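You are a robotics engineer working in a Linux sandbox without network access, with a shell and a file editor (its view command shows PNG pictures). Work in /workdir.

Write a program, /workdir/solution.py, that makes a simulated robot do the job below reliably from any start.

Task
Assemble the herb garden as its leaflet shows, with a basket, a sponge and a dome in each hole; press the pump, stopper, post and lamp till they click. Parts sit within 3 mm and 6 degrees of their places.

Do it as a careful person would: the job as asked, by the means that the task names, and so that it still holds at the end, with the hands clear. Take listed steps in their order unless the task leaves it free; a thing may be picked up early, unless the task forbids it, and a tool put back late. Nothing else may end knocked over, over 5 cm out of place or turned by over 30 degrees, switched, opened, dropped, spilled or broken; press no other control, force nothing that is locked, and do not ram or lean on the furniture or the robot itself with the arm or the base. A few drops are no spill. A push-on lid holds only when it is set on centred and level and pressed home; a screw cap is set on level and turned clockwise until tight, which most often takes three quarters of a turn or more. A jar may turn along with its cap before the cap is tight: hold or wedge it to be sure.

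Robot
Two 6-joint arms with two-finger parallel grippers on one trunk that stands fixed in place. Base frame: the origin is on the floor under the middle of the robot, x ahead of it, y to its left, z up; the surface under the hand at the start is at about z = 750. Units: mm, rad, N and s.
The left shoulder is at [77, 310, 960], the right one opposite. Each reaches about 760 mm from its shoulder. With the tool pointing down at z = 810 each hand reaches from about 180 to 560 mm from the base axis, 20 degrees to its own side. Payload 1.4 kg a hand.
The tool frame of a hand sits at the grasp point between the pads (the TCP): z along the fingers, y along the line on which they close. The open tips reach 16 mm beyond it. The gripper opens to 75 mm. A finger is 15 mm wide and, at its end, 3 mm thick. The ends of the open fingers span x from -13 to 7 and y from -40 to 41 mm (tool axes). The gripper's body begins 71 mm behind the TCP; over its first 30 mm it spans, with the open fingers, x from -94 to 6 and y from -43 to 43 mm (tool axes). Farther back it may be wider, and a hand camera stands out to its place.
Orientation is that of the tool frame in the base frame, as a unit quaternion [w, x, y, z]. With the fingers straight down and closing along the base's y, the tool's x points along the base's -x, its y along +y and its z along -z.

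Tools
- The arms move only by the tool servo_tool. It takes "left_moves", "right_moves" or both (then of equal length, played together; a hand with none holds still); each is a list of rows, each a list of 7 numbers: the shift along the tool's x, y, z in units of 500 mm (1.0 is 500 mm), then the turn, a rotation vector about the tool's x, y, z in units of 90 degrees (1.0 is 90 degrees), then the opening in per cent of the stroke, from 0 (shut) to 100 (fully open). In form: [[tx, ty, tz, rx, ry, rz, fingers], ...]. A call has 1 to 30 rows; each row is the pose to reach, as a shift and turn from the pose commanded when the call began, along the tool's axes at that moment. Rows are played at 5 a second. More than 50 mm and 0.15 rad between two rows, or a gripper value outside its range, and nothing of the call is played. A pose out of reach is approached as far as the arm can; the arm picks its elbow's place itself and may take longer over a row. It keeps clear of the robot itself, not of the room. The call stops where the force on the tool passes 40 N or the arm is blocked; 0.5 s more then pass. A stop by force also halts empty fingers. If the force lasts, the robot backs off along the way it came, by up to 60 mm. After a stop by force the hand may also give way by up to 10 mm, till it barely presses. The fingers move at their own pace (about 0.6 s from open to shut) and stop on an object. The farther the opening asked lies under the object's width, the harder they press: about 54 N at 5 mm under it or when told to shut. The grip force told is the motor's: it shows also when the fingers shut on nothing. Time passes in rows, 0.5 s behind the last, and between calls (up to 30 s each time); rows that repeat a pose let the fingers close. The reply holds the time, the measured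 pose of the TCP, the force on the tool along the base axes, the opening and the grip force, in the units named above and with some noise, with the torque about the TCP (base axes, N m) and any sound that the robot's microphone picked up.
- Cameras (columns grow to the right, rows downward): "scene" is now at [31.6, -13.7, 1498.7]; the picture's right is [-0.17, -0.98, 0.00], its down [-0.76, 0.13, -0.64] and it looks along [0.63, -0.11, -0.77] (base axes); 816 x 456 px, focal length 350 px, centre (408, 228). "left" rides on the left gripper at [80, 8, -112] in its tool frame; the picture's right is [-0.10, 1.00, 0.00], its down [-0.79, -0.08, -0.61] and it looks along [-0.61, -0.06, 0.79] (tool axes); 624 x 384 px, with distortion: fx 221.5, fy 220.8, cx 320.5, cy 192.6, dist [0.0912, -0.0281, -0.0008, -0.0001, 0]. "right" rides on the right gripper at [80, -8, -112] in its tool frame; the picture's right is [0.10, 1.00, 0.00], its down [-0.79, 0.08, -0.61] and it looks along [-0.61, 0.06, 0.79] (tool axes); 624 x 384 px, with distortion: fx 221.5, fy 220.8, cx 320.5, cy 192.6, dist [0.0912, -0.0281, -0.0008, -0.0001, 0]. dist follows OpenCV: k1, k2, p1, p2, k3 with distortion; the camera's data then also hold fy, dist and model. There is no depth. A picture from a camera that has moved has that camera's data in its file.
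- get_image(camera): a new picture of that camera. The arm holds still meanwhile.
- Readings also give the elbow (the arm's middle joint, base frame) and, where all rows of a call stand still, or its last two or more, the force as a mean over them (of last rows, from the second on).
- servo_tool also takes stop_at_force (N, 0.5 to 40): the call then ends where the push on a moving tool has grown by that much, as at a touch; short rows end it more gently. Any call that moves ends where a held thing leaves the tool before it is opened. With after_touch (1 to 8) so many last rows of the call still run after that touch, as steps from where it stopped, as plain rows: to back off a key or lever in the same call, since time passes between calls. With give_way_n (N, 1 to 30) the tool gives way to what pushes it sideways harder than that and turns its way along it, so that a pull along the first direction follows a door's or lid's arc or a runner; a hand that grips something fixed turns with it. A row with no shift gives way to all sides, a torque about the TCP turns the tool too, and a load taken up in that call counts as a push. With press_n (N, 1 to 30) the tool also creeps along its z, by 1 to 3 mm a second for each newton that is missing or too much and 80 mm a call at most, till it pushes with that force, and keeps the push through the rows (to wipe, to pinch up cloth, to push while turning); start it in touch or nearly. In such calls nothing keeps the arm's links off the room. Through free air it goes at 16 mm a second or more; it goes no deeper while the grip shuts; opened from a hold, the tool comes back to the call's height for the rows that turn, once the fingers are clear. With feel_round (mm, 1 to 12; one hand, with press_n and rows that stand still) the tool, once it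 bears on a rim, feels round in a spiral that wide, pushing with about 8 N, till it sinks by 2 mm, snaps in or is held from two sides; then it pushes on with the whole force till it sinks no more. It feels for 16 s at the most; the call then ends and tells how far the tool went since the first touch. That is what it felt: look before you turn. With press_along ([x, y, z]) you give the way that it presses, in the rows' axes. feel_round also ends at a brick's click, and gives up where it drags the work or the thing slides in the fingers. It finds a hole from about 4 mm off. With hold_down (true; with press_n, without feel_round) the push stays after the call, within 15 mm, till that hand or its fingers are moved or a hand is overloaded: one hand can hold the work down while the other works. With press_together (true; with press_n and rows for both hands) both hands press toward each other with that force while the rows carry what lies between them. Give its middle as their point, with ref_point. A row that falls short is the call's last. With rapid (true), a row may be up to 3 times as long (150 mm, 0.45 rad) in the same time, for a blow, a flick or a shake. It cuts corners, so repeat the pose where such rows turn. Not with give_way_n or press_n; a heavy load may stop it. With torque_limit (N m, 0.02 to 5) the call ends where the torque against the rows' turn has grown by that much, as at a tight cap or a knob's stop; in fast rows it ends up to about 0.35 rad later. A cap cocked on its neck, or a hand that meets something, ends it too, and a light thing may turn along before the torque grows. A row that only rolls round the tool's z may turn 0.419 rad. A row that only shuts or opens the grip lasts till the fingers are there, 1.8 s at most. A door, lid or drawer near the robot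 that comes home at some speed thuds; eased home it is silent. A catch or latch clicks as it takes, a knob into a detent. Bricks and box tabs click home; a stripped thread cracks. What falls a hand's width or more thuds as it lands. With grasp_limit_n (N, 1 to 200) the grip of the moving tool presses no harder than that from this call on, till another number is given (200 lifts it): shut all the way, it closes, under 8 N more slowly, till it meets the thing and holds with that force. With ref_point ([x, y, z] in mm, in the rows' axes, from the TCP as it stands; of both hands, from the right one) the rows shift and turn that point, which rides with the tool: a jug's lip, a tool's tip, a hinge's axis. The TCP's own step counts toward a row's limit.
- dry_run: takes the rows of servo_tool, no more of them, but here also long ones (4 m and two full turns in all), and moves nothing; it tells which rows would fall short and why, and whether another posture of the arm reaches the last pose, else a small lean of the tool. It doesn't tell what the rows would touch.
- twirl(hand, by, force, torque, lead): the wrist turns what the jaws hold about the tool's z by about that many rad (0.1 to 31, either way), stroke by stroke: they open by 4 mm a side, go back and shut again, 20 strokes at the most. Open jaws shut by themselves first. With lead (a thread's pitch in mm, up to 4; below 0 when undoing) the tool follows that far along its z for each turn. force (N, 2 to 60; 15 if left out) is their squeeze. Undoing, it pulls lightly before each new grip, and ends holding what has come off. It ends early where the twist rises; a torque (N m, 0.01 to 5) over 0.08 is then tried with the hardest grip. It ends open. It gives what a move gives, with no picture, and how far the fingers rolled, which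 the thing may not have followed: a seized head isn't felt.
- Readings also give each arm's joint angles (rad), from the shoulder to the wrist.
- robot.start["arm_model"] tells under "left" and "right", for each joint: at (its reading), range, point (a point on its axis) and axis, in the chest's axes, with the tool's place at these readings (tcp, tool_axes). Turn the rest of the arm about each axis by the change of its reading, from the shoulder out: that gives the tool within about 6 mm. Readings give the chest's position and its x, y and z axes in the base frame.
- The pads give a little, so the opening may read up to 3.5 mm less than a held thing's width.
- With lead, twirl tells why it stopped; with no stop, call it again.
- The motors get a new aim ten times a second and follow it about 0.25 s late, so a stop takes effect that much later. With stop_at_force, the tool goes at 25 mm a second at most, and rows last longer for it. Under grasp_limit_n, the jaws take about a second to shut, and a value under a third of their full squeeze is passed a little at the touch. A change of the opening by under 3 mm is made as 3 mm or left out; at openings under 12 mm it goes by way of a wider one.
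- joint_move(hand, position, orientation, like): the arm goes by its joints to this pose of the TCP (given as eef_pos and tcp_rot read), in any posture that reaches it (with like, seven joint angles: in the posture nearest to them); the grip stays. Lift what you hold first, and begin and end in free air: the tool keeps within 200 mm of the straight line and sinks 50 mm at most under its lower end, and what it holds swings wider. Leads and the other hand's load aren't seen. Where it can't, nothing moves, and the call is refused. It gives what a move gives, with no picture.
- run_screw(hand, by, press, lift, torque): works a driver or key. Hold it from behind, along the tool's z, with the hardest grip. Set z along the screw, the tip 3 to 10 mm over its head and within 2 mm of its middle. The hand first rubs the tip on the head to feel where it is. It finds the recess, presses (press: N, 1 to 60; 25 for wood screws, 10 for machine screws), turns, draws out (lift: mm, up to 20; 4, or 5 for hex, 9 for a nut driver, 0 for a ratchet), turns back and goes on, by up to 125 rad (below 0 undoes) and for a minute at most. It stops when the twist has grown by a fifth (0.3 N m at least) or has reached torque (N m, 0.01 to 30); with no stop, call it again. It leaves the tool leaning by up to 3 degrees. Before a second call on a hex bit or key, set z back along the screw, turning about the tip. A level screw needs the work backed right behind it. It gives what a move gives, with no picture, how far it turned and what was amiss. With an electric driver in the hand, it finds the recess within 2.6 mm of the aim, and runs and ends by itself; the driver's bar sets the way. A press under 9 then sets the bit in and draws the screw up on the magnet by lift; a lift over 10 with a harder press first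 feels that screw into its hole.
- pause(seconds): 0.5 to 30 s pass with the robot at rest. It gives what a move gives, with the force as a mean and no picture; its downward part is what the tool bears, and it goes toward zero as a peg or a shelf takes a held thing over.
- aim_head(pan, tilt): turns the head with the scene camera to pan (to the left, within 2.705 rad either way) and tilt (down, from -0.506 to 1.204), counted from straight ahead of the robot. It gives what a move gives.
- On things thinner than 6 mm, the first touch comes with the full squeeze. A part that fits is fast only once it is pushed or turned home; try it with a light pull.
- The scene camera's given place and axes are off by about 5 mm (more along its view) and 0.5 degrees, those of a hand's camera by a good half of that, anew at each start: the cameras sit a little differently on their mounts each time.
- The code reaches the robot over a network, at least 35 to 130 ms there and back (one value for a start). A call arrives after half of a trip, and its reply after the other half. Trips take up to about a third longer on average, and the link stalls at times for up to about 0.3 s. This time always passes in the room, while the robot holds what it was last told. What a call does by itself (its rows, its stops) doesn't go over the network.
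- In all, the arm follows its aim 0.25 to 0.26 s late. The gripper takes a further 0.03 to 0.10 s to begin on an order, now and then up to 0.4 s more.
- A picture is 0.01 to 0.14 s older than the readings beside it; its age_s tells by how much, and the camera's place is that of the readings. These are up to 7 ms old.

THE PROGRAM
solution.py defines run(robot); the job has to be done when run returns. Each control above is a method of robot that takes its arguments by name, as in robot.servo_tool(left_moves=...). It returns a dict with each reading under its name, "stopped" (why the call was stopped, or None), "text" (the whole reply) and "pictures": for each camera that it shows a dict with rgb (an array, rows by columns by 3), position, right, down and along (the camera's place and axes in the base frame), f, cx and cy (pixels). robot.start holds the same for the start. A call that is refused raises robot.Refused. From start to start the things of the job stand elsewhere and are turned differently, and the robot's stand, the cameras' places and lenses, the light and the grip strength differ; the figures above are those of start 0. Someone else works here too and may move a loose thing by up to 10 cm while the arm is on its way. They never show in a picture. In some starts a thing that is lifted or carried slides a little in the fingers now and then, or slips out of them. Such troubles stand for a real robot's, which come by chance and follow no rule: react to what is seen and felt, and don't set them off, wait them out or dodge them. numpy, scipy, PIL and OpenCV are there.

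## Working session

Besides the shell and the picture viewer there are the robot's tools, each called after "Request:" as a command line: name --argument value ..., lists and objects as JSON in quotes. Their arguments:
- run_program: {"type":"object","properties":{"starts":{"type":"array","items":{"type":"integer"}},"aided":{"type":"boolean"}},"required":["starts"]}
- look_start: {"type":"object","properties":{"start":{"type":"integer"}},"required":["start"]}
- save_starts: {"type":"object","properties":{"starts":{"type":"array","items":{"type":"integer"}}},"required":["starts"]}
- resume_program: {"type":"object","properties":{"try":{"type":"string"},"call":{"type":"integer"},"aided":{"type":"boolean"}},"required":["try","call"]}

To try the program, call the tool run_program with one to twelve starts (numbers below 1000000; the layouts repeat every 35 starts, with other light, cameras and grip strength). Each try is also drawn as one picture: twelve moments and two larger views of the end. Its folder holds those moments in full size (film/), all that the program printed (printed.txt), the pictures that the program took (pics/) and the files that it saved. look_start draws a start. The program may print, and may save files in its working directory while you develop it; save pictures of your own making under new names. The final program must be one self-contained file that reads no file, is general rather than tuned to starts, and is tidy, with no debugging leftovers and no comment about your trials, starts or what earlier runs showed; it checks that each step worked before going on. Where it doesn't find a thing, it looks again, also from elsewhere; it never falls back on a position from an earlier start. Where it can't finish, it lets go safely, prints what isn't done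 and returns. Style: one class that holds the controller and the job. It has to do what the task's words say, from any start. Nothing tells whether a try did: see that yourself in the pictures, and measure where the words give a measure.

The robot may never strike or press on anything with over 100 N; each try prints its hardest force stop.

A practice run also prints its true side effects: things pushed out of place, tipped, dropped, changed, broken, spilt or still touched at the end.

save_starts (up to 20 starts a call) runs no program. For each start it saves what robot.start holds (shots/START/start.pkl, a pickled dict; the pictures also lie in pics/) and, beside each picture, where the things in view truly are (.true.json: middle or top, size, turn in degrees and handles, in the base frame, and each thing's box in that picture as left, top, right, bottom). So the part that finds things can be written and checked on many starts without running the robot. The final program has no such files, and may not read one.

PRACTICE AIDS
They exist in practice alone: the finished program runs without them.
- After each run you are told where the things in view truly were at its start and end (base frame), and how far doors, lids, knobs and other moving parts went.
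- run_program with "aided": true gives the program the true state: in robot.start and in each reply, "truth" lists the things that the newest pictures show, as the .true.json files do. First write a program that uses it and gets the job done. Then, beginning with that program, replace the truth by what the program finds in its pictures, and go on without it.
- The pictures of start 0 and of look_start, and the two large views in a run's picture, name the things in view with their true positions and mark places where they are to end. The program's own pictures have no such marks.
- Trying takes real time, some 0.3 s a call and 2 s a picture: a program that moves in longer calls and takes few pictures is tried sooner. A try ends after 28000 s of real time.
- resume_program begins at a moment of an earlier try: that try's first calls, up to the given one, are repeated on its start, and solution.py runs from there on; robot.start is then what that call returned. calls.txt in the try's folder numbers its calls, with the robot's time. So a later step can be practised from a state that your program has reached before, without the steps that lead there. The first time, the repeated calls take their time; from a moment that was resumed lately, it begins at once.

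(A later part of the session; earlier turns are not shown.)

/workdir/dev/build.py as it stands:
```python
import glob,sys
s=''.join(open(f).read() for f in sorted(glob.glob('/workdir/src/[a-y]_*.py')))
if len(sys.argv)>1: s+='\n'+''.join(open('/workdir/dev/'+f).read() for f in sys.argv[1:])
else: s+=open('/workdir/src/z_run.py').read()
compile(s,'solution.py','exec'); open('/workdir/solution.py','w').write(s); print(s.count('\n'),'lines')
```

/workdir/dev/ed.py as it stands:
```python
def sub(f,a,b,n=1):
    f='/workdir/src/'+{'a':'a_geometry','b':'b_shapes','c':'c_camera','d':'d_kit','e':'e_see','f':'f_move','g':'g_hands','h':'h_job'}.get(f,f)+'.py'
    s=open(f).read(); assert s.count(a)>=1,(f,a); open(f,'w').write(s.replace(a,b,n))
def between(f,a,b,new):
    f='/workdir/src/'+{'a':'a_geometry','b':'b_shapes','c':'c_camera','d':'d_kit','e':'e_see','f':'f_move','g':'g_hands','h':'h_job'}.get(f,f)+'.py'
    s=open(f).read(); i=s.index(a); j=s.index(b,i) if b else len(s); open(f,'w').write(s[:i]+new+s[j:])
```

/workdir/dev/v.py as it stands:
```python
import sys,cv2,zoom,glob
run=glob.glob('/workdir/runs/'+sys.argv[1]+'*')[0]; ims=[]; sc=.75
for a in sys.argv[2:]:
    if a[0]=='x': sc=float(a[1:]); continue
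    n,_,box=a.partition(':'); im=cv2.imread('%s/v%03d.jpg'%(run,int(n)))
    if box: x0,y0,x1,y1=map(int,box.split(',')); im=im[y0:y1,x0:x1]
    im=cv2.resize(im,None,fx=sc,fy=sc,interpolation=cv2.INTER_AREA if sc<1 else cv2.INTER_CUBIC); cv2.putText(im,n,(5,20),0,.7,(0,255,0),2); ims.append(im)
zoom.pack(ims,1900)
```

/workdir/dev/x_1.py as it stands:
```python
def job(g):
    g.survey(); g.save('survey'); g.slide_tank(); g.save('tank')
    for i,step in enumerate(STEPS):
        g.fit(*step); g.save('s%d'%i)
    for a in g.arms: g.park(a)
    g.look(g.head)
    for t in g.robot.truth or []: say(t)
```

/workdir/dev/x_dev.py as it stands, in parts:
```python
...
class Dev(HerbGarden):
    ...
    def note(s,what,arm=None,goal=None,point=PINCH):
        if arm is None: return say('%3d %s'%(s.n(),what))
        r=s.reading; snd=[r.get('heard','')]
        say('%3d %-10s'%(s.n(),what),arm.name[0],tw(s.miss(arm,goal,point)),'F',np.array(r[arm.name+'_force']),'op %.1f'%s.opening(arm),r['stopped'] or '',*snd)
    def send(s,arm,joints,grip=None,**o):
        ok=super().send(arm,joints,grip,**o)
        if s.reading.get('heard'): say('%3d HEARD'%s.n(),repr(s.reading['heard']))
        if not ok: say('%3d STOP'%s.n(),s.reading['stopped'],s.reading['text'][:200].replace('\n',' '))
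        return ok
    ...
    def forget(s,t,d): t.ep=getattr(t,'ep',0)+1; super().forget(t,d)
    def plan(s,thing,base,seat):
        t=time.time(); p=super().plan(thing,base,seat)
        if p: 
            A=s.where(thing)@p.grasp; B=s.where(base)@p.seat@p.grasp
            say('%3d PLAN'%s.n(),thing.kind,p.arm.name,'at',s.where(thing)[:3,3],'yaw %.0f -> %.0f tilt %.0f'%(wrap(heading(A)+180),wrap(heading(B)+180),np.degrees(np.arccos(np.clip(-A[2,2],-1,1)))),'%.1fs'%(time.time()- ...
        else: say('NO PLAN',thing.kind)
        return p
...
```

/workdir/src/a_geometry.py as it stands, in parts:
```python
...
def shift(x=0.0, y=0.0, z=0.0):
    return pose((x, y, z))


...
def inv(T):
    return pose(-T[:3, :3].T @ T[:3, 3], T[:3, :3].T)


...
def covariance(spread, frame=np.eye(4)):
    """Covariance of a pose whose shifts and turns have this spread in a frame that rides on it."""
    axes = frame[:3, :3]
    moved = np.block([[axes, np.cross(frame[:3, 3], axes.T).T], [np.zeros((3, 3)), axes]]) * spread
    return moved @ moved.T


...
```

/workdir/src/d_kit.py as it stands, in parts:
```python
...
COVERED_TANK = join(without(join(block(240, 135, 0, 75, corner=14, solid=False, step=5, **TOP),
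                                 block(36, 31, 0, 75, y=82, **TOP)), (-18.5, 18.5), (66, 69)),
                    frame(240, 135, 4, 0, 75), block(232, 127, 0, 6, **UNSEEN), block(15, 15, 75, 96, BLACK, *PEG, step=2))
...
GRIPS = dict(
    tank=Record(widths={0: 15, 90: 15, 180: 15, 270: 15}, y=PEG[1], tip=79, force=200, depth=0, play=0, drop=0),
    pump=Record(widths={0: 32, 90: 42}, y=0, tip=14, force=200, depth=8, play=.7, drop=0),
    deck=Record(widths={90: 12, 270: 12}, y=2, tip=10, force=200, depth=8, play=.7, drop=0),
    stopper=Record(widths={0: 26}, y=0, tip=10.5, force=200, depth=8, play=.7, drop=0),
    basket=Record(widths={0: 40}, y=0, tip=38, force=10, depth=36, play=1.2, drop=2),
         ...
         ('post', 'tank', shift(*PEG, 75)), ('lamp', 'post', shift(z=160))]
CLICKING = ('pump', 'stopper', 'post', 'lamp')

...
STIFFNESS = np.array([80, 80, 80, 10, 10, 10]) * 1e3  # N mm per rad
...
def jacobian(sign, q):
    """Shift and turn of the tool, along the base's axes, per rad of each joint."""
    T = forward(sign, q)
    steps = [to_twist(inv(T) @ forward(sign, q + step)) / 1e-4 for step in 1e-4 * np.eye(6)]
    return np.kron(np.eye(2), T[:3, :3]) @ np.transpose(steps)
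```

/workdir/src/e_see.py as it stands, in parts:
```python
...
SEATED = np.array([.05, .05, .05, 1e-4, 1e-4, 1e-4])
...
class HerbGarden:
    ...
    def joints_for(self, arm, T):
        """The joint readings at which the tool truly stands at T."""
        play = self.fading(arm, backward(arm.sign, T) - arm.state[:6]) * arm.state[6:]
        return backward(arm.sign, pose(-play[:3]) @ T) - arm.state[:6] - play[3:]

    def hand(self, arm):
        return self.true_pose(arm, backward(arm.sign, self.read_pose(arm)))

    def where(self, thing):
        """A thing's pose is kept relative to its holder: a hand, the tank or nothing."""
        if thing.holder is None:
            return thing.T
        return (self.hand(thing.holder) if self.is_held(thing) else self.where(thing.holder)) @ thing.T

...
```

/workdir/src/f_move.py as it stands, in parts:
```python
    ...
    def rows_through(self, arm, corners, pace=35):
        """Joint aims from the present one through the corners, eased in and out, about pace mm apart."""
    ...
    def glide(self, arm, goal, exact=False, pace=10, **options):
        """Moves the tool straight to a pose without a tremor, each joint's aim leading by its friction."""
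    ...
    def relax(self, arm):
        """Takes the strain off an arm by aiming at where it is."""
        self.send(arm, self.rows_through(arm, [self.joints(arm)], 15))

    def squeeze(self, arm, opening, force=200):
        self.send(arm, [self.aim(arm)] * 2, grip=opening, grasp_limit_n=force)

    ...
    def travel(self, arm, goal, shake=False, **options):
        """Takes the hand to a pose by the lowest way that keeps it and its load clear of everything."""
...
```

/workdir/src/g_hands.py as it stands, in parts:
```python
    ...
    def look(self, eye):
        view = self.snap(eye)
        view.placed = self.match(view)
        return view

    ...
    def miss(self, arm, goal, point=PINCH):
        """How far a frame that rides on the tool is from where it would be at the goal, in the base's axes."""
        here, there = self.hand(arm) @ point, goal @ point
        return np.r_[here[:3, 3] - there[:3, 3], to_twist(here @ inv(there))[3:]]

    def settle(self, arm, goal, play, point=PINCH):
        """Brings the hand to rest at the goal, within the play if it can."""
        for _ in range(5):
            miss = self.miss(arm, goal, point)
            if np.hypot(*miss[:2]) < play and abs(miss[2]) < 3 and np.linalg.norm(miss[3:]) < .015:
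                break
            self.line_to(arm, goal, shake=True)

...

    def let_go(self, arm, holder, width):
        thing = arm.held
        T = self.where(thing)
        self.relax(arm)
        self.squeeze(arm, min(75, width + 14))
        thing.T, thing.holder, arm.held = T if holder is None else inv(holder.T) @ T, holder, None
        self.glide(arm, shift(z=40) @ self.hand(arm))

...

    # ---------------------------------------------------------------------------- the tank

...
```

```bash
cd /workdir/dev; cat > e.py <<'EOF'
from ed import *
sub('d',"CLICKING = ('pump', 'stopper', 'post', 'lamp')","# The parts that click: the height of the face to press on, and the fingers' opening for it.\nCLICKING = dict(pump=(29.5, 16), stopper=(19.3, 0), post=(180, 0), lamp=(27.7, 0))")
between('g',"    def let_go(","    # ---------------------------------------------------------------------------- the tank",'''    def let_go(self, arm, holder, width, rise=40):
        thing = arm.held
        T = self.where(thing)
        self.relax(arm)
        self.squeeze(arm, min(75, width + 14))
        thing.T, thing.holder, arm.held = T if holder is None else inv(holder.T) @ T, holder, None
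        self.glide(arm, shift(z=rise) @ self.hand(arm))

    def put(self, plan):
        arm, thing = plan.arm, plan.arm.held
        grip = GRIPS[thing.kind]
        above = shift(z=grip.depth + 9)

        def goal():
            return self.where(plan.base) @ plan.seat @ inv(thing.T)
        self.glide(arm, shift(z=40) @ self.hand(arm))
        self.look(arm)
        self.travel(arm, shift(z=15) @ above @ goal(), shake=True)
        self.look(arm)
        for _ in range(3):
            self.settle(arm, above @ goal(), grip.play, thing.T)
            self.look(arm)
            self.note('hover', arm, above @ goal(), thing.T)
            if np.hypot(*self.miss(arm, goal(), thing.T)[:2]) < 1.5 * grip.play:
                break
        self.glide(arm, shift(z=grip.drop) @ goal())
        self.note('in', arm, goal(), thing.T)
        self.look(arm)
        self.note('end', arm, goal(), thing.T)
        self.let_go(arm, self.tank, plan.width, max(40, CLICKING.get(thing.kind, (0,))[0] - grip.tip + 14))
        thing.T = inv(self.tank.T) @ self.where(plan.base) @ plan.seat
        self.forget(thing, covariance([.7, .7, .05, 1e-4, 1e-4, .005]))
        if thing.kind == 'deck':
            self.tank.shape = COVERED_TANK
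        thing.drift = covariance(SEATED)
        self.look(arm)
        if thing.kind in CLICKING:
            self.press(arm, thing, plan.grasp)

    def press(self, arm, thing, grasp):
        """Presses a seated part with the fingertips, harder and harder until it clicks."""
        top, opening = CLICKING[thing.kind]
        face = self.where(thing) @ shift(z=top)
        goal = self.where(thing) @ shift(0, -GRIPS[thing.kind].y, top - GRIPS[thing.kind].tip) @ grasp
        self.squeeze(arm, opening)
        self.settle(arm, shift(z=10) @ goal, 1.5)
        self.glide(arm, goal)
        self.note('touch', arm, goal)
        q, down = self.joints_for(arm, goal), np.array([0, 0, -1])
        bend = jacobian(arm.sign, q).T @ np.r_[down, np.cross(face[:3, 3] - goal[:3, 3], down)] / STIFFNESS
        for force in (5, 8, 11, 14, 17, 20, 23, 26, 29, 32, 35):
            done = self.send(arm, self.rows_through(arm, [q + force * bend], 12))
            self.note('press %d' % force, arm, goal)
            if not done or 'snap' in self.reading.get('heard', ''):
                break
        self.send(arm, self.rows_through(arm, [q], 8))
        self.note('unpressed', arm, goal)
        self.glide(arm, shift(z=30) @ goal)

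''')
EOF
python3 e.py; python3 build.py x_dev.py x_1.py
```

```text
1202 lines
```

Request:
run_program --starts '[1,4]' --aided true

```text
start 1: the program ran to its end; ended at 811 s after 420 calls; force stops 1, the hardest at 44 N; side effects: none; picture: runs/014_start1/film.png
truly, at the start (base frame, mm): garden tank middle [527.0, -197.0, 798.0], turned -79.0 degrees; planting deck middle [398.0, -495.0, 787.0], turned -90.0 degrees; net basket middle [574.0, 217.0, 798.0], turned -87.0 degrees; seed sponge middle [502.0, 213.0, 802.0], turned -87.0 degrees; sprouting dome middle [426.0, 212.0, 792.0], turned -87.0 degrees; net basket middle [577.0, 146.0, 798.0], turned -87.0 degrees; seed sponge middle [505.0, 143.0, 802.0], turned -87.0 degrees; sprouting dome middle [429.0, 139.0, 792.0], turned -87.0 degrees; net basket middle [581.0, 75.0, 798.0], turned -87.0 degrees; seed sponge middle [509.0, 72.0, 802.0], turned -87.0 degrees; sprouting dome middle [433.0, 67.0, 792.0], turned -87.0 degrees; net basket middle [585.0, 4.0, 798.0], turned -87.0 degrees; seed sponge middle [513.0, 1.0, 802.0], turned -87.0 degrees; sprouting dome middle [437.0, -5.0, 792.0], turned -87.0 degrees; water pump middle [353.0, 29.0, 795.0], turned -87.0 degrees; filler stopper middle [347.0, 139.0, 784.0], turned -87.0 degrees
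truly, at the end (base frame, mm): garden tank middle [371.0, -168.0, 798.0], turned -91.0 degrees; planting deck middle [357.0, -168.0, 831.0], turned -91.0 degrees; net basket middle [328.0, -234.0, 811.0], turned -132.0 degrees; seed sponge middle [329.0, -234.0, 818.0], turned -134.0 degrees; sprouting dome middle [329.0, -234.0, 841.0], turned -118.0 degrees; net basket middle [329.0, -101.0, 811.0], turned -118.0 degrees; seed sponge middle [328.0, -101.0, 818.0], turned -119.0 degrees; sprouting dome middle [328.0, -101.0, 841.0], turned -117.0 degrees; net basket middle [386.0, -234.0, 811.0], turned -128.0 degrees; seed sponge middle [386.0, -235.0, 818.0], turned -117.0 degrees; sprouting dome middle [386.0, -235.0, 841.0], turned -118.0 degrees; net basket middle [387.0, -102.0, 811.0], turned -87.0 degrees; seed sponge middle [387.0, -103.0, 818.0], turned -105.0 degrees; sprouting dome middle [386.0, -102.0, 841.0], turned -95.0 degrees; filler stopper middle [315.0, -167.0, 825.0], turned -116.0 degrees; lamp post middle [480.0, -71.0, 784.0], turned 146.0 degrees

start 4: the program ran to its end; ended at 64 s after 24 calls; force stops 0; side effects: none; picture: runs/014_start4/film.png
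truly, at the start (base frame, mm): garden tank middle [468.0, -254.0, 798.0], turned -90.0 degrees; planting deck middle [348.0, -545.0, 787.0], turned -90.0 degrees; net basket middle [550.0, 171.0, 798.0], turned -90.0 degrees; seed sponge middle [478.0, 171.0, 802.0], turned -90.0 degrees; sprouting dome middle [402.0, 173.0, 792.0], turned -90.0 degrees; net basket middle [550.0, 100.0, 798.0], turned -90.0 degrees; seed sponge middle [478.0, 100.0, 802.0], turned -90.0 degrees; sprouting dome middle [402.0, 101.0, 792.0], turned -90.0 degrees; net basket middle [550.0, 29.0, 798.0], turned -90.0 degrees; seed sponge middle [478.0, 29.0, 802.0], turned -90.0 degrees; sprouting dome middle [402.0, 29.0, 792.0], turned -90.0 degrees; net basket middle [550.0, -42.0, 798.0], turned -90.0 degrees; seed sponge middle [478.0, -42.0, 802.0], turned -90.0 degrees; sprouting dome middle [402.0, -44.0, 792.0], turned -90.0 degrees; water pump middle [320.0, -5.0, 795.0], turned -90.0 degrees; filler stopper middle [320.0, 105.0, 784.0], turned -90.0 degrees
truly, at the end (base frame, mm): garden tank middle [328.0, -228.0, 798.0], turned -91.0 degrees; planting deck middle [348.0, -545.0, 787.0], turned -90.0 degrees; net basket middle [550.0, 171.0, 798.0], turned -90.0 degrees; seed sponge middle [478.0, 171.0, 802.0], turned -90.0 degrees; sprouting dome middle [402.0, 173.0, 792.0], turned -90.0 degrees; net basket middle [550.0, 100.0, 798.0], turned -90.0 degrees; seed sponge middle [478.0, 100.0, 802.0], turned -90.0 degrees; sprouting dome middle [402.0, 101.0, 792.0], turned -90.0 degrees; net basket middle [550.0, 29.0, 798.0], turned -90.0 degrees; seed sponge middle [478.0, 29.0, 802.0], turned -90.0 degrees; sprouting dome middle [402.0, 29.0, 792.0], turned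 -90.0 degrees; net basket middle [550.0, -42.0, 798.0], turned -90.0 degrees; seed sponge middle [478.0, -42.0, 802.0], turned -90.0 degrees; sprouting dome middle [402.0, -44.0, 792.0], turned -90.0 degrees; water pump middle [320.0, -5.0, 795.0], turned -90.0 degrees; filler stopper middle [320.0, 105.0, 784.0], turned -90.0 degrees
Traceback (most recent call last):
  File "solution.py", line 1193, in run
    try: job(g)
         ~~~^^^
  File "solution.py", line 1199, in job
    g.fit(*step); g.save('s%d'%i)
    ~~~~~^^^^^^^
  File "solution.py", line 1130, in fit
    thing, base = min(loose, key=lambda thing: distance(thing.T, self.tank.T)), self.all(base)[0]
                  ~~~^^^^^^^^^^^^^^^^^^^^^^^^^^^^^^^^^^^^^^^^^^^^^^^^^^^^^^^^^
ValueError: min() iterable argument is empty
```

```bash
cd /workdir; grep -v "look" runs/014_start1/dev.txt | cut -c1-150 | head -230; cat runs/014_start4/dev.txt | cut -c1-170
```

```text
  9 slide right 11/11 r [-440.5 -375.3 161.4 | 14.2 30.5 -67.7] F [-1.   3.4 -1.9] op 75.1  
 15 down       r [  0.4   0.2   0.0 | -0.1  0.0  0.1] F [-6.7 -1.   1.4] op 35.0  
 17 slid       r [ 20.2  -2.0  -5.0 | -0.0 -2.7 -1.5] F [10.2 -0.5 -3.2] op 18.0  
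 18 slid       r [  4.7  -1.1  -2.7 | -0.0 -0.6 -1.0] F [ 4.8  0.6 -4.9] op 18.0  
 19 slid       r [ -0.4  -0.4  -1.7 | -0.0  0.1 -0.5] F [ 5.  -1.1 -5.4] op 18.0  
 23 PLAN pump right at [356.3  29.9 774. ] yaw 3 -> -1 tilt 6 0.0s
 29 down       r [ -0.5  -1.2  -0.9 |  0.0 -0.1  0.4] F [-0.2  1.   1.4] op 61.9  
 38 hover      r [ -0.6  -0.9  -0.5 |  0.1 -0.1 -0.1] F [-0.1  0.5 -0.8] op 41.1  
 40 hover      r [  0.2   0.1  -0.1 | -0.1 -0.1  0.0] F [-3.5 -1.7  0.3] op 41.1  
 41 in         r [  0.4  -0.8   2.1 |  0.0  0.0 -0.2] F [1.1 0.8 3. ] op 41.1  
 42 end        r [ -0.1  -0.4   2.1 | -0.0  0.0 -0.1] F [1.1 0.8 3. ] op 41.1  
 49 touch      r [  0.9   0.9   4.3 |  0.1 -0.3 -0.1] F [ 0.8 -0.3  4. ] op 16.3  
 50 press 5    r [  1.4   0.2   4.4 |  0.1 -0.4 -0.2] F [-1.6 -0.1  6.6] op 16.3  
 51 press 8    r [  1.5  -0.0   4.2 |  0.1 -0.4 -0.2] F [0.7 0.9 9. ] op 16.3  
 52 press 11   r [  1.6  -0.2   4.0 | -0.1 -0.3 -0.2] F [-4.2 -0.1 11.8] op 16.3  
 53 press 14   r [  1.5  -0.1   3.9 | -0.1 -0.3 -0.2] F [-0.4  0.  14.7] op 16.3  
 54 HEARD 'snap'
 54 press 17   r [  1.3  -0.4   3.1 | -0.1 -0.3 -0.2] F [-2.3 -1.1 18.2] op 16.3  snap
 55 unpressed  r [  1.4   0.2   3.5 |  0.2 -0.3 -0.2] F [2.9 1.8 1.7] op 16.3  
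 56 PLAN deck right at [ 400.8 -494.2  774. ] yaw 0 -> -1 tilt 0 0.0s
 61 down       r [  0.6  -0.3   0.1 | -0.1 -0.3 -0.1] F [ 3.4 -1.9  1.3] op 32.3  
 72 hover      r [  1.2   0.8  -0.4 |  0.0 -0.3  0.2] F [ 3.1  1.5 -1.4] op 13.6  
 76 hover      r [  0.3  -0.1   0.4 |  0.0 -0.1 -0.0] F [ 3.7  1.8 -0.7] op 13.6  
 77 in         r [ -0.5   0.0   1.6 | -0.1 -0.1  0.1] F [0.1 0.6 0.5] op 13.6  
 78 end        r [ -0.8  -0.0   1.8 | -0.1  0.1 -0.0] F [0.1 0.6 0.5] op 13.6  
 82 PLAN stopper right at [351.4 139.6 774. ] yaw 59 -> 29 tilt 30 0.4s
 85 down       r [ -0.8  -0.4   1.2 |  0.2  0.1 -0.1] F [-0.3  2.   2.1] op 45.6  
 93 hover      r [  0.7  -0.1  -0.6 |  0.1 -0.1  0.2] F [0.2 0.9 0.4] op 24.8  
 94 in         r [  1.3   0.9   0.4 |  0.0 -0.4 -0.1] F [ 1.2 -0.2  2.8] op 24.8  
 95 end        r [  1.8  -0.1  -0.1 |  0.0 -0.1 -0.3] F [ 1.2 -0.2  2.8] op 24.8  
102 touch      r [  2.1   2.1   3.1 |  0.2 -0.3  0.4] F [-2.1 -0.9  7.8] op 0.0  
103 press 5    r [  2.5   0.9   2.7 |  0.1 -0.5  0.2] F [1.2 0.2 7.2] op 0.0  
104 press 8    r [  2.2   0.5   2.5 |  0.0 -0.6  0.1] F [1.8 1.5 9.9] op 0.0  
105 press 11   r [  2.3  -0.6   2.3 | -0.1 -0.6 -0.0] F [-0.6 -1.  13. ] op 0.0  
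106 press 14   r [  2.2  -1.3   1.9 | -0.2 -0.5 -0.1] F [-2.3  0.  16. ] op 0.0  
107 press 17   r [  0.7  -1.0   1.1 | -0.4 -0.2  0.0] F [-0.9 -1.8 15.5] op 0.0  
108 HEARD 'snap'
108 press 20   r [  0.3  -3.3  -1.1 | -0.9  0.0 -0.1] F [ 1.1 -0.3 18.4] op 0.0  snap
109 unpressed  r [  1.6   2.1   2.0 |  0.3 -0.6 -0.0] F [-3.1 -2.7  1.4] op 0.0  
110 PLAN basket right at [590.3   6.4 774. ] yaw 30 -> 30 tilt 48 0.2s
114 down       r [ -0.2   0.2   0.0 | -0.0 -0.0  0.0] F [0.3 0.  2.1] op 59.8  
122 hover      r [ -0.7   0.4  -1.5 | -0.2  0.0  0.1] F [-1.1 -0.7 -2. ] op 38.8  
123 in         r [  0.6   1.2   4.0 |  0.2 -0.2 -0.0] F [-2.9 -1.1  8.6] op 38.8  
124 end        r [  0.8   1.6   2.8 |  0.2 -0.1  0.1] F [-2.9 -1.1  8.6] op 38.8  
128 PLAN basket left at [585.9  77.1 774. ] yaw -15 -> -60 tilt 48 0.1s
133 down       l [ -0.2   0.7   0.9 |  0.1  0.0  0.2] F [ 0.1 -1.3  1.2] op 59.8  
140 hover      l [  0.7  -0.2   1.1 | -0.2 -0.3  0.2] F [ 1.4 -1.8  1. ] op 38.4  
141 in         l [ -0.8   1.2   0.0 |  0.2  0.3 -0.1] F [-3.7  5.7  1.8] op 38.4  
142 end        l [ -1.6   1.9   0.1 |  0.2  0.5  0.1] F [-3.7  5.7  1.8] op 38.4  
146 PLAN basket left at [581.2 147.4 774. ] yaw -15 -> -45 tilt 30 0.2s
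150 down       l [  1.3   0.5   0.1 | -0.1 -0.3  0.0] F [ 3.7 -1.5  1.9] op 60.2  
157 hover      l [  0.7  -0.9   1.8 | -0.6 -0.3  0.0] F [ 0.8 -0.9 -0.2] op 38.4  
158 in         l [  0.0  -1.0   3.5 | -0.2 -0.1 -0.2] F [ 0.8 -1.5  2.8] op 38.4  
159 end        l [  0.6  -0.4   4.0 | -0.3 -0.3 -0.1] F [ 0.8 -1.5  2.8] op 38.4  
163 PLAN basket left at [577.1 217.2 774. ] yaw -14 -> -61 tilt 48 0.1s
169 down       l [ -0.6   0.2  -1.1 | -0.0  0.1 -0.1] F [ 0. -1.  2.] op 59.5  
177 hover      l [  1.0  -0.5   2.8 | -0.3 -0.1 -0.1] F [-1.2  3.4 -0.7] op 38.4  
178 in         l [  0.8   0.2   3.2 | -0.2 -0.3  0.0] F [-4.7  9.5  1.1] op 38.4  
179 end        l [  2.7  -0.6   5.7 | -0.5 -0.3  0.2] F [-4.7  9.5  1.1] op 38.4  
183 PLAN sponge left at [518.5   3.8 774. ] yaw -28 -> -45 tilt 30 0.2s
187 down       l [ -1.7   0.5  -3.8 |  0.0  0.2  0.1] F [-0.4 -1.   0.6] op 47.3  
195 hover      l [ -0.7  -0.7   1.4 | -0.0  0.1  0.1] F [ 1.3 -2.2  0. ] op 23.1  
196 in         l [  0.8  -0.3   7.8 | -0.2 -0.1 -0.0] F [ 0.7 -0.5  1.9] op 23.1  
197 end        l [ -0.2   0.3   9.2 | -0.1 -0.0  0.0] F [ 0.7 -0.5  1.9] op 23.1  
201 PLAN sponge right at [514.8  73.8 774. ] yaw 44 -> 14 tilt 42 0.2s
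207 down       r [  0.3   0.8   1.6 |  0.1  0.1  0.0] F [0.3 1.7 2.5] op 46.9  
214 hover      r [  0.0   0.8  -0.7 |  0.1  0.3 -0.1] F [-1.8  0.1 -1.3] op 24.1  
215 in         r [ -1.1  -0.1   5.0 | -0.0  0.5  0.0] F [0.8 0.7 2.4] op 24.1  
216 end        r [ -1.4  -0.4   4.8 | -0.0  0.7  0.2] F [0.8 0.7 2.4] op 24.1  
218 STOP stopped in row 1 (right hand): the force on the tool passed its limit at 44 N (the readings are from after the stop); the commanded pose is n
220 PLAN sponge left at [509.3 142.3 774. ] yaw -14 -> -46 tilt 24 0.2s
224 down       l [ -0.0   0.7  -0.6 | -0.0  0.0  0.1] F [ 1.3 -0.4  2.5] op 46.9  
235 hover      l [ -1.0   1.1  -0.2 |  0.3  0.2 -0.2] F [-2.1  2.2 -1.4] op 23.8  
236 in         l [  0.2  -1.6  10.2 | -0.2 -0.0  0.1] F [0.6 0.8 2.2] op 23.8  
237 end        l [  0.5  -1.2  11.1 | -0.2  0.0  0.0] F [0.6 0.8 2.2] op 23.8  
241 PLAN sponge left at [505.7 213.4 774. ] yaw -14 -> -60 tilt 48 0.1s
246 down       l [ -0.5  -0.4  -0.4 | -0.2 -0.1  0.0] F [ 1.  -0.5  2.1] op 46.9  
255 hover      l [  0.3   1.7  -1.9 |  0.4 -0.0  0.0] F [-0.3  0.2 -0.7] op 23.5  
256 in         l [  0.6  -0.8  11.1 | -0.3 -0.2  0.1] F [-0.9  2.4  2.3] op 23.5  
257 end        l [  1.5  -0.2  11.3 | -0.2 -0.1  0.1] F [-0.9  2.4  2.3] op 23.5  
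261 PLAN dome right at [445.2  -3.1 774. ] yaw 33 -> 30 tilt 18 0.1s
267 down       r [ -0.9   0.5   0.0 | -0.1  0.3  0.1] F [1.  0.  3.1] op 66.0  
276 hover      r [ -0.2  -0.9  -0.6 | -0.1 -0.2  0.0] F [-1.2  0.3 -1.2] op 46.9  
277 in         r [ -0.0   0.5   1.9 |  0.0  0.1 -0.1] F [ 0.6 -0.3  2.8] op 46.9  
278 end        r [  0.0   0.3   1.8 |  0.1 -0.1 -0.1] F [ 0.6 -0.3  2.8] op 46.9  
282 PLAN dome right at [440.7  69.3 774. ] yaw 45 -> 15 tilt 30 0.1s
286 down       r [ -0.7  -0.9  -1.9 | -0.3  0.2  0.0] F [-1.3 -1.1  0.4] op 66.0  
293 hover      r [  0.1  -0.0  -0.6 |  0.1 -0.0 -0.0] F [-2.2  0.2  0.4] op 46.9  
294 in         r [  0.8   0.2   1.1 | -0.0 -0.0  0.0] F [-1.7  0.2  3.7] op 46.9  
295 end        r [  1.0   0.1   1.4 | -0.0  0.1  0.2] F [-1.7  0.2  3.7] op 46.9  
299 PLAN dome left at [435.5 140.7 774. ] yaw -16 -> -45 tilt 24 0.1s
304 down       l [ -2.0  -0.2  -1.9 |  0.0  0.1 -0.3] F [ 0.8 -0.3  1.2] op 66.6  
311 hover      l [ -1.3  -0.7  -1.7 |  0.0  0.3  0.0] F [ 0.  -1.1  0.3] op 47.3  
313 hover      l [ -0.7  -0.2  -1.8 |  0.2 -0.0  0.0] F [ 0.5  0.3 -0.5] op 47.3  
314 in         l [ -0.4  -0.2   3.7 | -0.2 -0.1  0.1] F [-0.4 -1.2  1.4] op 47.3  
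315 end        l [ -0.8  -0.5   3.8 | -0.2 -0.0 -0.0] F [-0.4 -1.2  1.4] op 47.3  
319 PLAN dome left at [431.9 213.5 774. ] yaw -14 -> -45 tilt 48 0.1s
322 down       l [  1.5   0.5  -0.0 |  0.0  0.1  0.2] F [0.9 0.  2.8] op 66.0  
331 hover      l [ -0.0   0.2  -2.2 |  0.3  0.1  0.0] F [ 0.8 -1.7  0.3] op 46.6  
332 in         l [  2.0  -4.2  10.2 | -1.1 -0.5  0.1] F [ 1.2 -3.2  3.8] op 46.6  
333 end        l [  2.2  -4.3  11.0 | -1.2 -0.5  0.0] F [ 1.2 -3.2  3.8] op 46.6  
337 PLAN post right at [ 609.9 -410.8  774. ] yaw 7 -> -0 tilt 42 0.0s
346 down       r [ -0.4  -1.1  -0.7 | -0.1 -0.0 -0.1] F [-0.7  0.6  2. ] op 43.9  
353 hover      r [ -1.9  -0.1   0.3 | -0.3  0.6  0.1] F [ 1.6  1.1 -0.6] op 27.2  
357 hover      r [ -0.1  -1.0   0.8 |  0.0  0.0 -0.1] F [ 0.5  0.9 -1.5] op 26.9  
358 in         r [ 16.2   4.0  19.6 |  0.8 -3.1 -0.3] F [-0.5 -0.3  7.5] op 26.5  
359 end        r [ 16.3   3.1  20.1 |  0.8 -3.2 -0.5] F [-0.5 -0.3  7.5] op 26.5  
361 HEARD 'thud'
367 touch      r [ -0.1   0.2  -0.3 |  0.1  0.0 -0.0] F [-0.7  1.3  2.4] op 0.0  
368 press 5    r [-11.6  -3.9 -15.8 | -1.5  3.8  0.3] F [0.9 0.1 1.3] op 0.0  
369 press 8    r [-20.9  -6.8 -29.5 | -2.6  7.2  0.6] F [0.1 0.7 1.7] op 0.0  
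370 press 11   r [-32.0  -9.5 -42.5 | -3.6 10.6  1.0] F [0.9 2.  2.4] op 0.0  
371 press 14   r [-42.5 -12.7 -54.8 | -4.5 13.9  1.0] F [-0.5 -0.3  0.7] op 0.0  
372 press 17   r [-55.1 -16.6 -66.5 | -5.4 17.2  1.3] F [1.  0.1 1.6] op 0.0  
373 press 20   r [-67.1 -20.6 -77.6 | -6.6 20.9  1.4] F [-3.6 -2.3 -1.3] op 0.0  
374 press 23   r [-77.1 -22.5 -86.6 | -7.3 23.9  1.7] F [-1.1 -1.  -0.2] op 0.0  
375 press 26   r [-89.2 -27.0 -94.9 | -8.3 27.3  1.7] F [0.5 0.1 1.4] op 0.0  
376 press 29   r [-101.9 -31.1 -103.6 | -9.1 30.9  1.8] F [0.5 0.9 1.5] op 0.0  
377 press 32   r [-113.2 -35.1 -109.3 | -10.2 33.9  1.8] F [0.8 0.5 1. ] op 0.0  
378 press 35   r [-127.6 -39.8 -115.9 | -11.3 37.7  1.7] F [-3.5 -1.1  0.8] op 0.0  
380 unpressed  r [ -3.8  -1.0  -8.4 | -0.3  1.7  0.1] F [-3.3 -0.5 -3. ] op 0.0  
381 PLAN lamp right at [ 618.1 -488.6  774. ] yaw 1 -> -0 tilt 42 0.0s
386 down       r [ -2.2   1.0  -0.4 |  0.1  0.4 -0.0] F [-3.1  1.1  1.2] op 52.0  
394 hover      r [  0.4  -0.2  -1.9 | -0.1  0.2 -0.1] F [1.8 1.  0.2] op 31.6  
395 in         r [ -0.8   1.7   1.6 |  0.1  0.1  0.3] F [7.  2.8 2.3] op 31.6  
396 end        r [ -0.8   1.7   1.6 |  0.1  0.1  0.3] F [7.  2.8 2.3] op 31.6  
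398 HEARD 'thud'
404 touch      r [ -0.1   0.1  -2.2 |  0.0  0.2  0.0] F [2.8 2.1 1.9] op 0.0  
405 press 5    r [-10.3  -4.0 -16.5 | -1.5  3.8  0.2] F [0.6 0.9 1.3] op 0.0  
406 press 8    r [-20.9  -6.1 -29.6 | -2.5  7.2  0.6] F [0.9 1.9 2.6] op 0.0  
407 press 11   r [-31.6  -9.3 -44.4 | -3.6 10.9  1.0] F [-2.3 -1.5 -0.7] op 0.0  
408 press 14   r [-42.0 -11.3 -55.4 | -4.6 14.0  1.3] F [4.  0.9 3.1] op 0.0  
409 press 17   r [-54.3 -15.7 -69.2 | -5.7 17.9  1.4] F [-1.3 -1.4  0.4] op 0.0  
410 press 20   r [-64.3 -19.2 -77.1 | -6.7 20.9  1.2] F [-1.  -1.3  0.8] op 0.0  
411 press 23   r [-75.8 -21.7 -86.0 | -7.2 24.0  1.5] F [1.7 1.  1.5] op 0.0  
412 press 26   r [-87.8 -26.1 -95.8 | -8.3 27.4  1.6] F [0.1 0.8 0.7] op 0.0  
413 press 29   r [-100.4 -29.8 -102.5 | -9.2 30.9  1.6] F [-1.9 -1.3  0.8] op 0.0  
414 press 32   r [-112.3 -33.6 -110.0 | -10.3 34.0  1.7] F [1.  0.6 2.4] op 0.0  
415 press 35   r [-125.7 -38.2 -116.8 | -11.2 37.9  1.7] F [2.5 1.3 0.7] op 0.0  
417 unpressed  r [ -4.4   0.1 -10.4 | -0.3  2.0  0.0] F [-0.1 -0.5 -2.4] op 0.0  
{'name': 'garden tank', 'centre': [371.0, -168.0, 798.0], 'size': [240.0, 165.0, 97.0], 'yaw': -91.0, 'tilt': 0, 'foot_top_z': [750.0, 847.0]}
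{'name': 'planting deck', 'centre': [357.0, -168.0, 831.0], 'size': [230.0, 125.0, 27.0], 'yaw': -91.0, 'tilt': 0, 'foot_top_z': [818.0, 845.0]}
{'name': 'net basket', 'centre': [328.0, -234.0, 811.0], 'size': [40.0, 40.0, 48.0], 'yaw': -132.0, 'tilt': 0, 'foot_top_z': [787.0, 835.0]}
{'name': 'seed sponge', 'centre': [329.0, -234.0, 818.0], 'size': [27.0, 27.0, 55.0], 'yaw': -134.0, 'tilt': 0, 'foot_top_z': [790.0, 845.0]}
{'name': 'sprouting dome', 'centre': [329.0, -234.0, 841.0], 'size': [48.0, 48.0, 36.0], 'yaw': -118.0, 'tilt': 0, 'foot_top_z': [823.0, 858.0]}
{'name': 'net basket', 'centre': [329.0, -101.0, 811.0], 'size': [40.0, 40.0, 48.0], 'yaw': -118.0, 'tilt': 0, 'foot_top_z': [787.0, 835.0]}
{'name': 'seed sponge', 'centre': [328.0, -101.0, 818.0], 'size': [27.0, 27.0, 55.0], 'yaw': -119.0, 'tilt': 0, 'foot_top_z': [790.0, 845.0]}
{'name': 'sprouting dome', 'centre': [328.0, -101.0, 841.0], 'size': [48.0, 48.0, 36.0], 'yaw': -117.0, 'tilt': 0, 'foot_top_z': [823.0, 858.0]}
{'name': 'net basket', 'centre': [386.0, -234.0, 811.0], 'size': [40.0, 40.0, 48.0], 'yaw': -128.0, 'tilt': 0, 'foot_top_z': [787.0, 835.0]}
{'name': 'seed sponge', 'centre': [386.0, -235.0, 818.0], 'size': [27.0, 27.0, 55.0], 'yaw': -117.0, 'tilt': 0, 'foot_top_z': [790.0, 845.0]}
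{'name': 'sprouting dome', 'centre': [386.0, -235.0, 841.0], 'size': [48.0, 48.0, 36.0], 'yaw': -118.0, 'tilt': 0, 'foot_top_z': [823.0, 858.0]}
{'name': 'net basket', 'centre': [387.0, -102.0, 811.0], 'size': [40.0, 40.0, 48.0], 'yaw': -87.0, 'tilt': 0, 'foot_top_z': [787.0, 835.0]}
{'name': 'seed sponge', 'centre': [387.0, -103.0, 818.0], 'size': [27.0, 27.0, 55.0], 'yaw': -105.0, 'tilt': 0, 'foot_top_z': [790.0, 845.0]}
{'name': 'sprouting dome', 'centre': [386.0, -102.0, 841.0], 'size': [48.0, 48.0, 36.0], 'yaw': -95.0, 'tilt': 0, 'foot_top_z': [823.0, 858.0]}
{'name': 'filler stopper', 'centre': [315.0, -167.0, 825.0], 'size': [26.0, 26.0, 20.0], 'yaw': -116.0, 'tilt': 0, 'foot_top_z': [815.0, 835.0]}
{'name': 'lamp post', 'centre': [480.0, -71.0, 784.0], 'size': [27.0, 21.0, 182.0], 'yaw': 146.0, 'tilt': 77, 'foot_top_z': [750.0, 818.0]}
  3  look s  [  2.4  -2.0   0.2 |  0.2  0.2 -0.0]  ta74
  5  look r  [  4.4  -1.3   2.2 | -0.5  0.9  2.0]  tr32 ta80 sp41
  9  look l  [  9.5   8.2  -0.3 |  1.1  1.4 -3.5]  tr01 ta76 sp23 sp28
  9 slide right 10/10 r [-387.5 -301.9 163.2 |  8.6 14.0 -57.9] F [-0.5  3.5 -2.2] op 75.1  
 12  look r  [  1.4  -6.0   2.4 | -0.3  0.0  0.1]  ta58 sp08
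 14  look r  [ -0.0  -0.3   0.5 |  0.0  0.1  0.1]  ta56 sp07 sp27
 16 down       r [ -0.6   0.7  -1.9 |  0.0 -0.1  0.1] F [1.  1.  0.6] op 35.1  
 18 slid       r [ 52.9   1.1   4.9 |  0.5 -8.0 -0.0] F [ 8.6 -1.4  2.2] op 17.8  
 19 slid       r [  7.3   1.9  -2.2 |  0.3 -1.4 -0.7] F [ 3.7 -0.4 -0.9] op 17.8  
 20 slid       r [  3.2   1.5  -1.4 |  0.2 -0.7 -0.7] F [ 3.  -2.3 -2.7] op 17.8  
 24  look r  [  1.0  -1.8  -0.4 | -0.3  0.0  0.0]  tr00 ta56 sp31 sp33 sp31
Traceback (most recent call last):
  File "solution.py", line 1193, in run
    try: job(g)
         ~~~^^^
  File "solution.py", line 1199, in job
    g.fit(*step); g.save('s%d'%i)
    ~~~~~^^^^^^^
  File "solution.py", line 1130, in fit
    thing, base = min(loose, key=lambda thing: distance(thing.T, self.tank.T)), self.all(base)[0]
                  ~~~^^^^^^^^^^^^^^^^^^^^^^^^^^^^^^^^^^^^^^^^^^^^^^^^^^^^^^^^^
ValueError: min() iterable argument is empty
```

View /workdir/runs/014_start1/film.png

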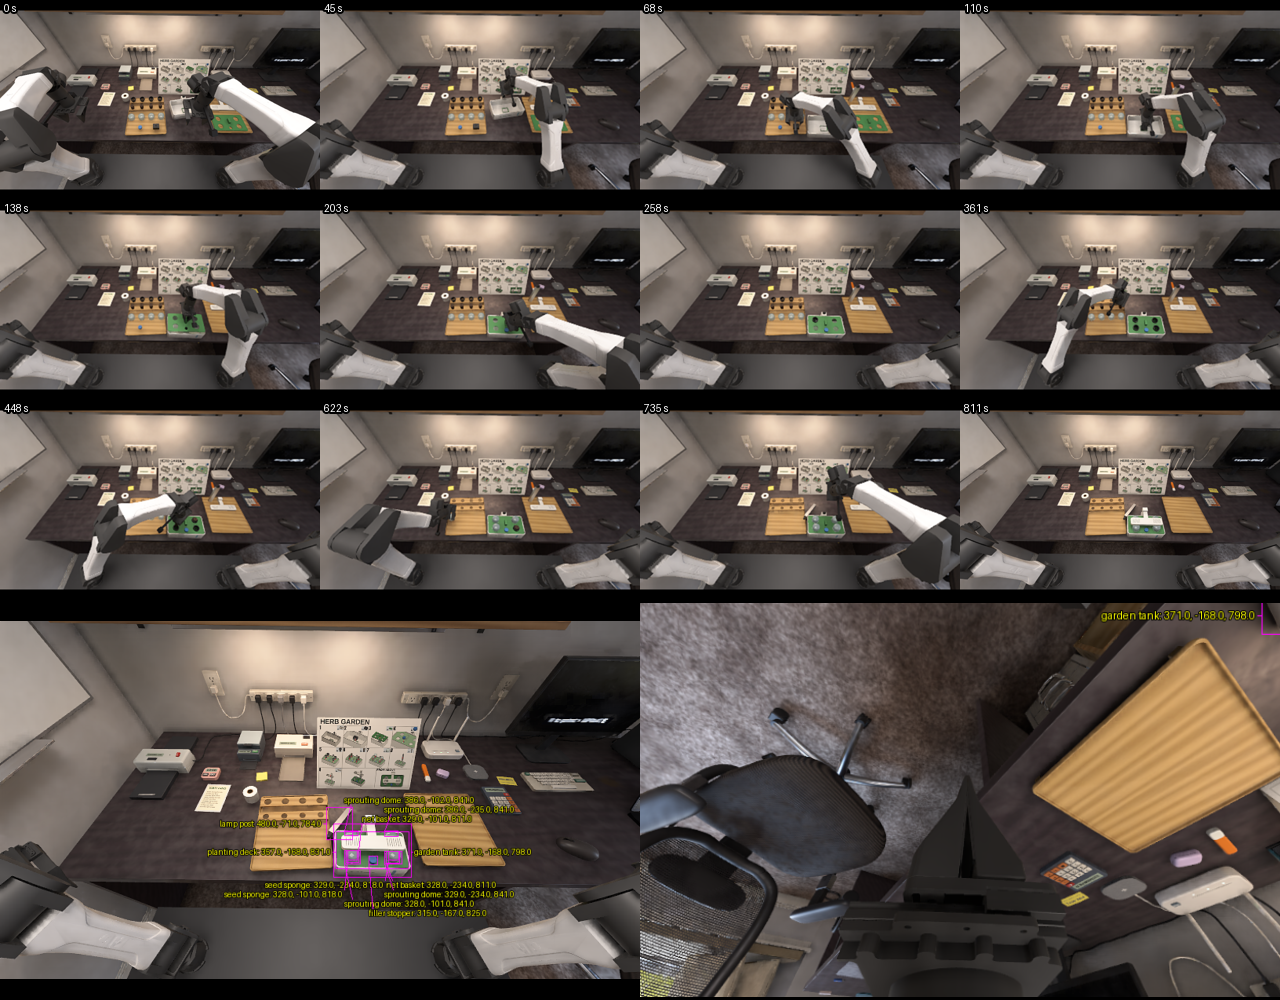

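```bash
cd /workdir; awk '$1>=337 && $1<=400' runs/014_start1/dev.txt | grep -v press | cut -c1-200; cd dev; python3 v.py 014_start1 349 357 359 394 x0.75
```

```text
337  look l  [ -0.4   0.0  -0.8 |  0.1 -0.1  0.0]  ta64 po33 do41 do45
337 PLAN post right at [ 609.9 -410.8  774. ] yaw 7 -> -0 tilt 42 0.0s
341  look r  [  3.0  -4.1  -3.6 | -0.3 -0.2 -0.1]  
344  look r  [  0.9   0.9  -0.2 |  0.0  0.0  0.0]  la19
346 down       r [ -0.4  -1.1  -0.7 | -0.1 -0.0 -0.1] F [-0.7  0.6  2. ] op 43.9  
349  look r  [ -4.1  -0.8  -3.0 |  0.1  0.5 -0.4] held [  0.3  -0.2  -0.1 | -0.2  0.4  0.1] 0.64 po63
351  look r  [ -1.4   2.7   2.0 |  0.1 -0.1  0.0] held [  0.1  -0.0  -0.1 | -0.0  0.0  0.0] 0.35 po35
353  look r  [ -0.3   0.4   0.1 | -0.1  0.0  0.1] held [  0.5  -0.1   0.1 |  0.0  0.5 -0.0] 0.40 po39
353 hover      r [ -1.9  -0.1   0.3 | -0.3  0.6  0.1] F [ 1.6  1.1 -0.6] op 27.2  
357  look r  [ -0.1  -0.3   0.1 | -0.0 -0.0 -0.1] held [  0.1  -0.0  -0.0 | -0.0  0.1 -0.0] 0.35 po35
357 hover      r [ -0.1  -1.0   0.8 |  0.0  0.0 -0.1] F [ 0.5  0.9 -1.5] op 26.9  
358 in         r [ 16.2   4.0  19.6 |  0.8 -3.1 -0.3] F [-0.5 -0.3  7.5] op 26.5  
359  look r  [ -0.1  -0.5   0.2 |  0.0 -0.1 -0.2] held [ -0.0  -0.0  -0.0 | -0.0 -0.0 -0.0] 0.38 po37
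359 end        r [ 16.3   3.1  20.1 |  0.8 -3.2 -0.5] F [-0.5 -0.3  7.5] op 26.5  
361 HEARD 'thud'
363  look r FAILED [  0.0   0.0   0.0 |  0.0  0.0  0.0]  po25
367 touch      r [ -0.1   0.2  -0.3 |  0.1  0.0 -0.0] F [-0.7  1.3  2.4] op 0.0  
381 PLAN lamp right at [ 618.1 -488.6  774. ] yaw 1 -> -0 tilt 42 0.0s
383  look r  [ -7.0  -2.2  -4.2 | -0.2  0.0  0.0]  
385  look r  [ -0.3   0.2  -0.4 | -0.0 -0.1  0.0]  
386 down       r [ -2.2   1.0  -0.4 |  0.1  0.4 -0.0] F [-3.1  1.1  1.2] op 52.0  
389  look r FAILED [  0.0   0.0   0.0 |  0.0  0.0  0.0] held [  0.0  -0.0   0.0 |  0.0  0.0  0.0] 0.69 la68
391  look r FAILED [  0.0   0.0   0.0 |  0.0  0.0  0.0] held [  0.0  -0.0   0.0 |  0.0  0.0  0.0] 0.57 la56
394  look r FAILED [  0.0   0.0   0.0 |  0.0  0.0  0.0] held [  0.0  -0.0   0.0 |  0.0  0.0  0.0] 0.61 la61
394 hover      r [  0.4  -0.2  -1.9 | -0.1  0.2 -0.1] F [1.8 1.  0.2] op 31.6  
395 in         r [ -0.8   1.7   1.6 |  0.1  0.1  0.3] F [7.  2.8 2.3] op 31.6  
396  look r FAILED [  0.0   0.0   0.0 |  0.0  0.0  0.0] held [  0.0  -0.0   0.0 |  0.0  0.0  0.0] 0.52 la52
396 end        r [ -0.8   1.7   1.6 |  0.1  0.1  0.3] F [7.  2.8 2.3] op 31.6  
398 HEARD 'thud'
400  look r FAILED [  0.0   0.0   0.0 |  0.0  0.0  0.0]  la26
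```

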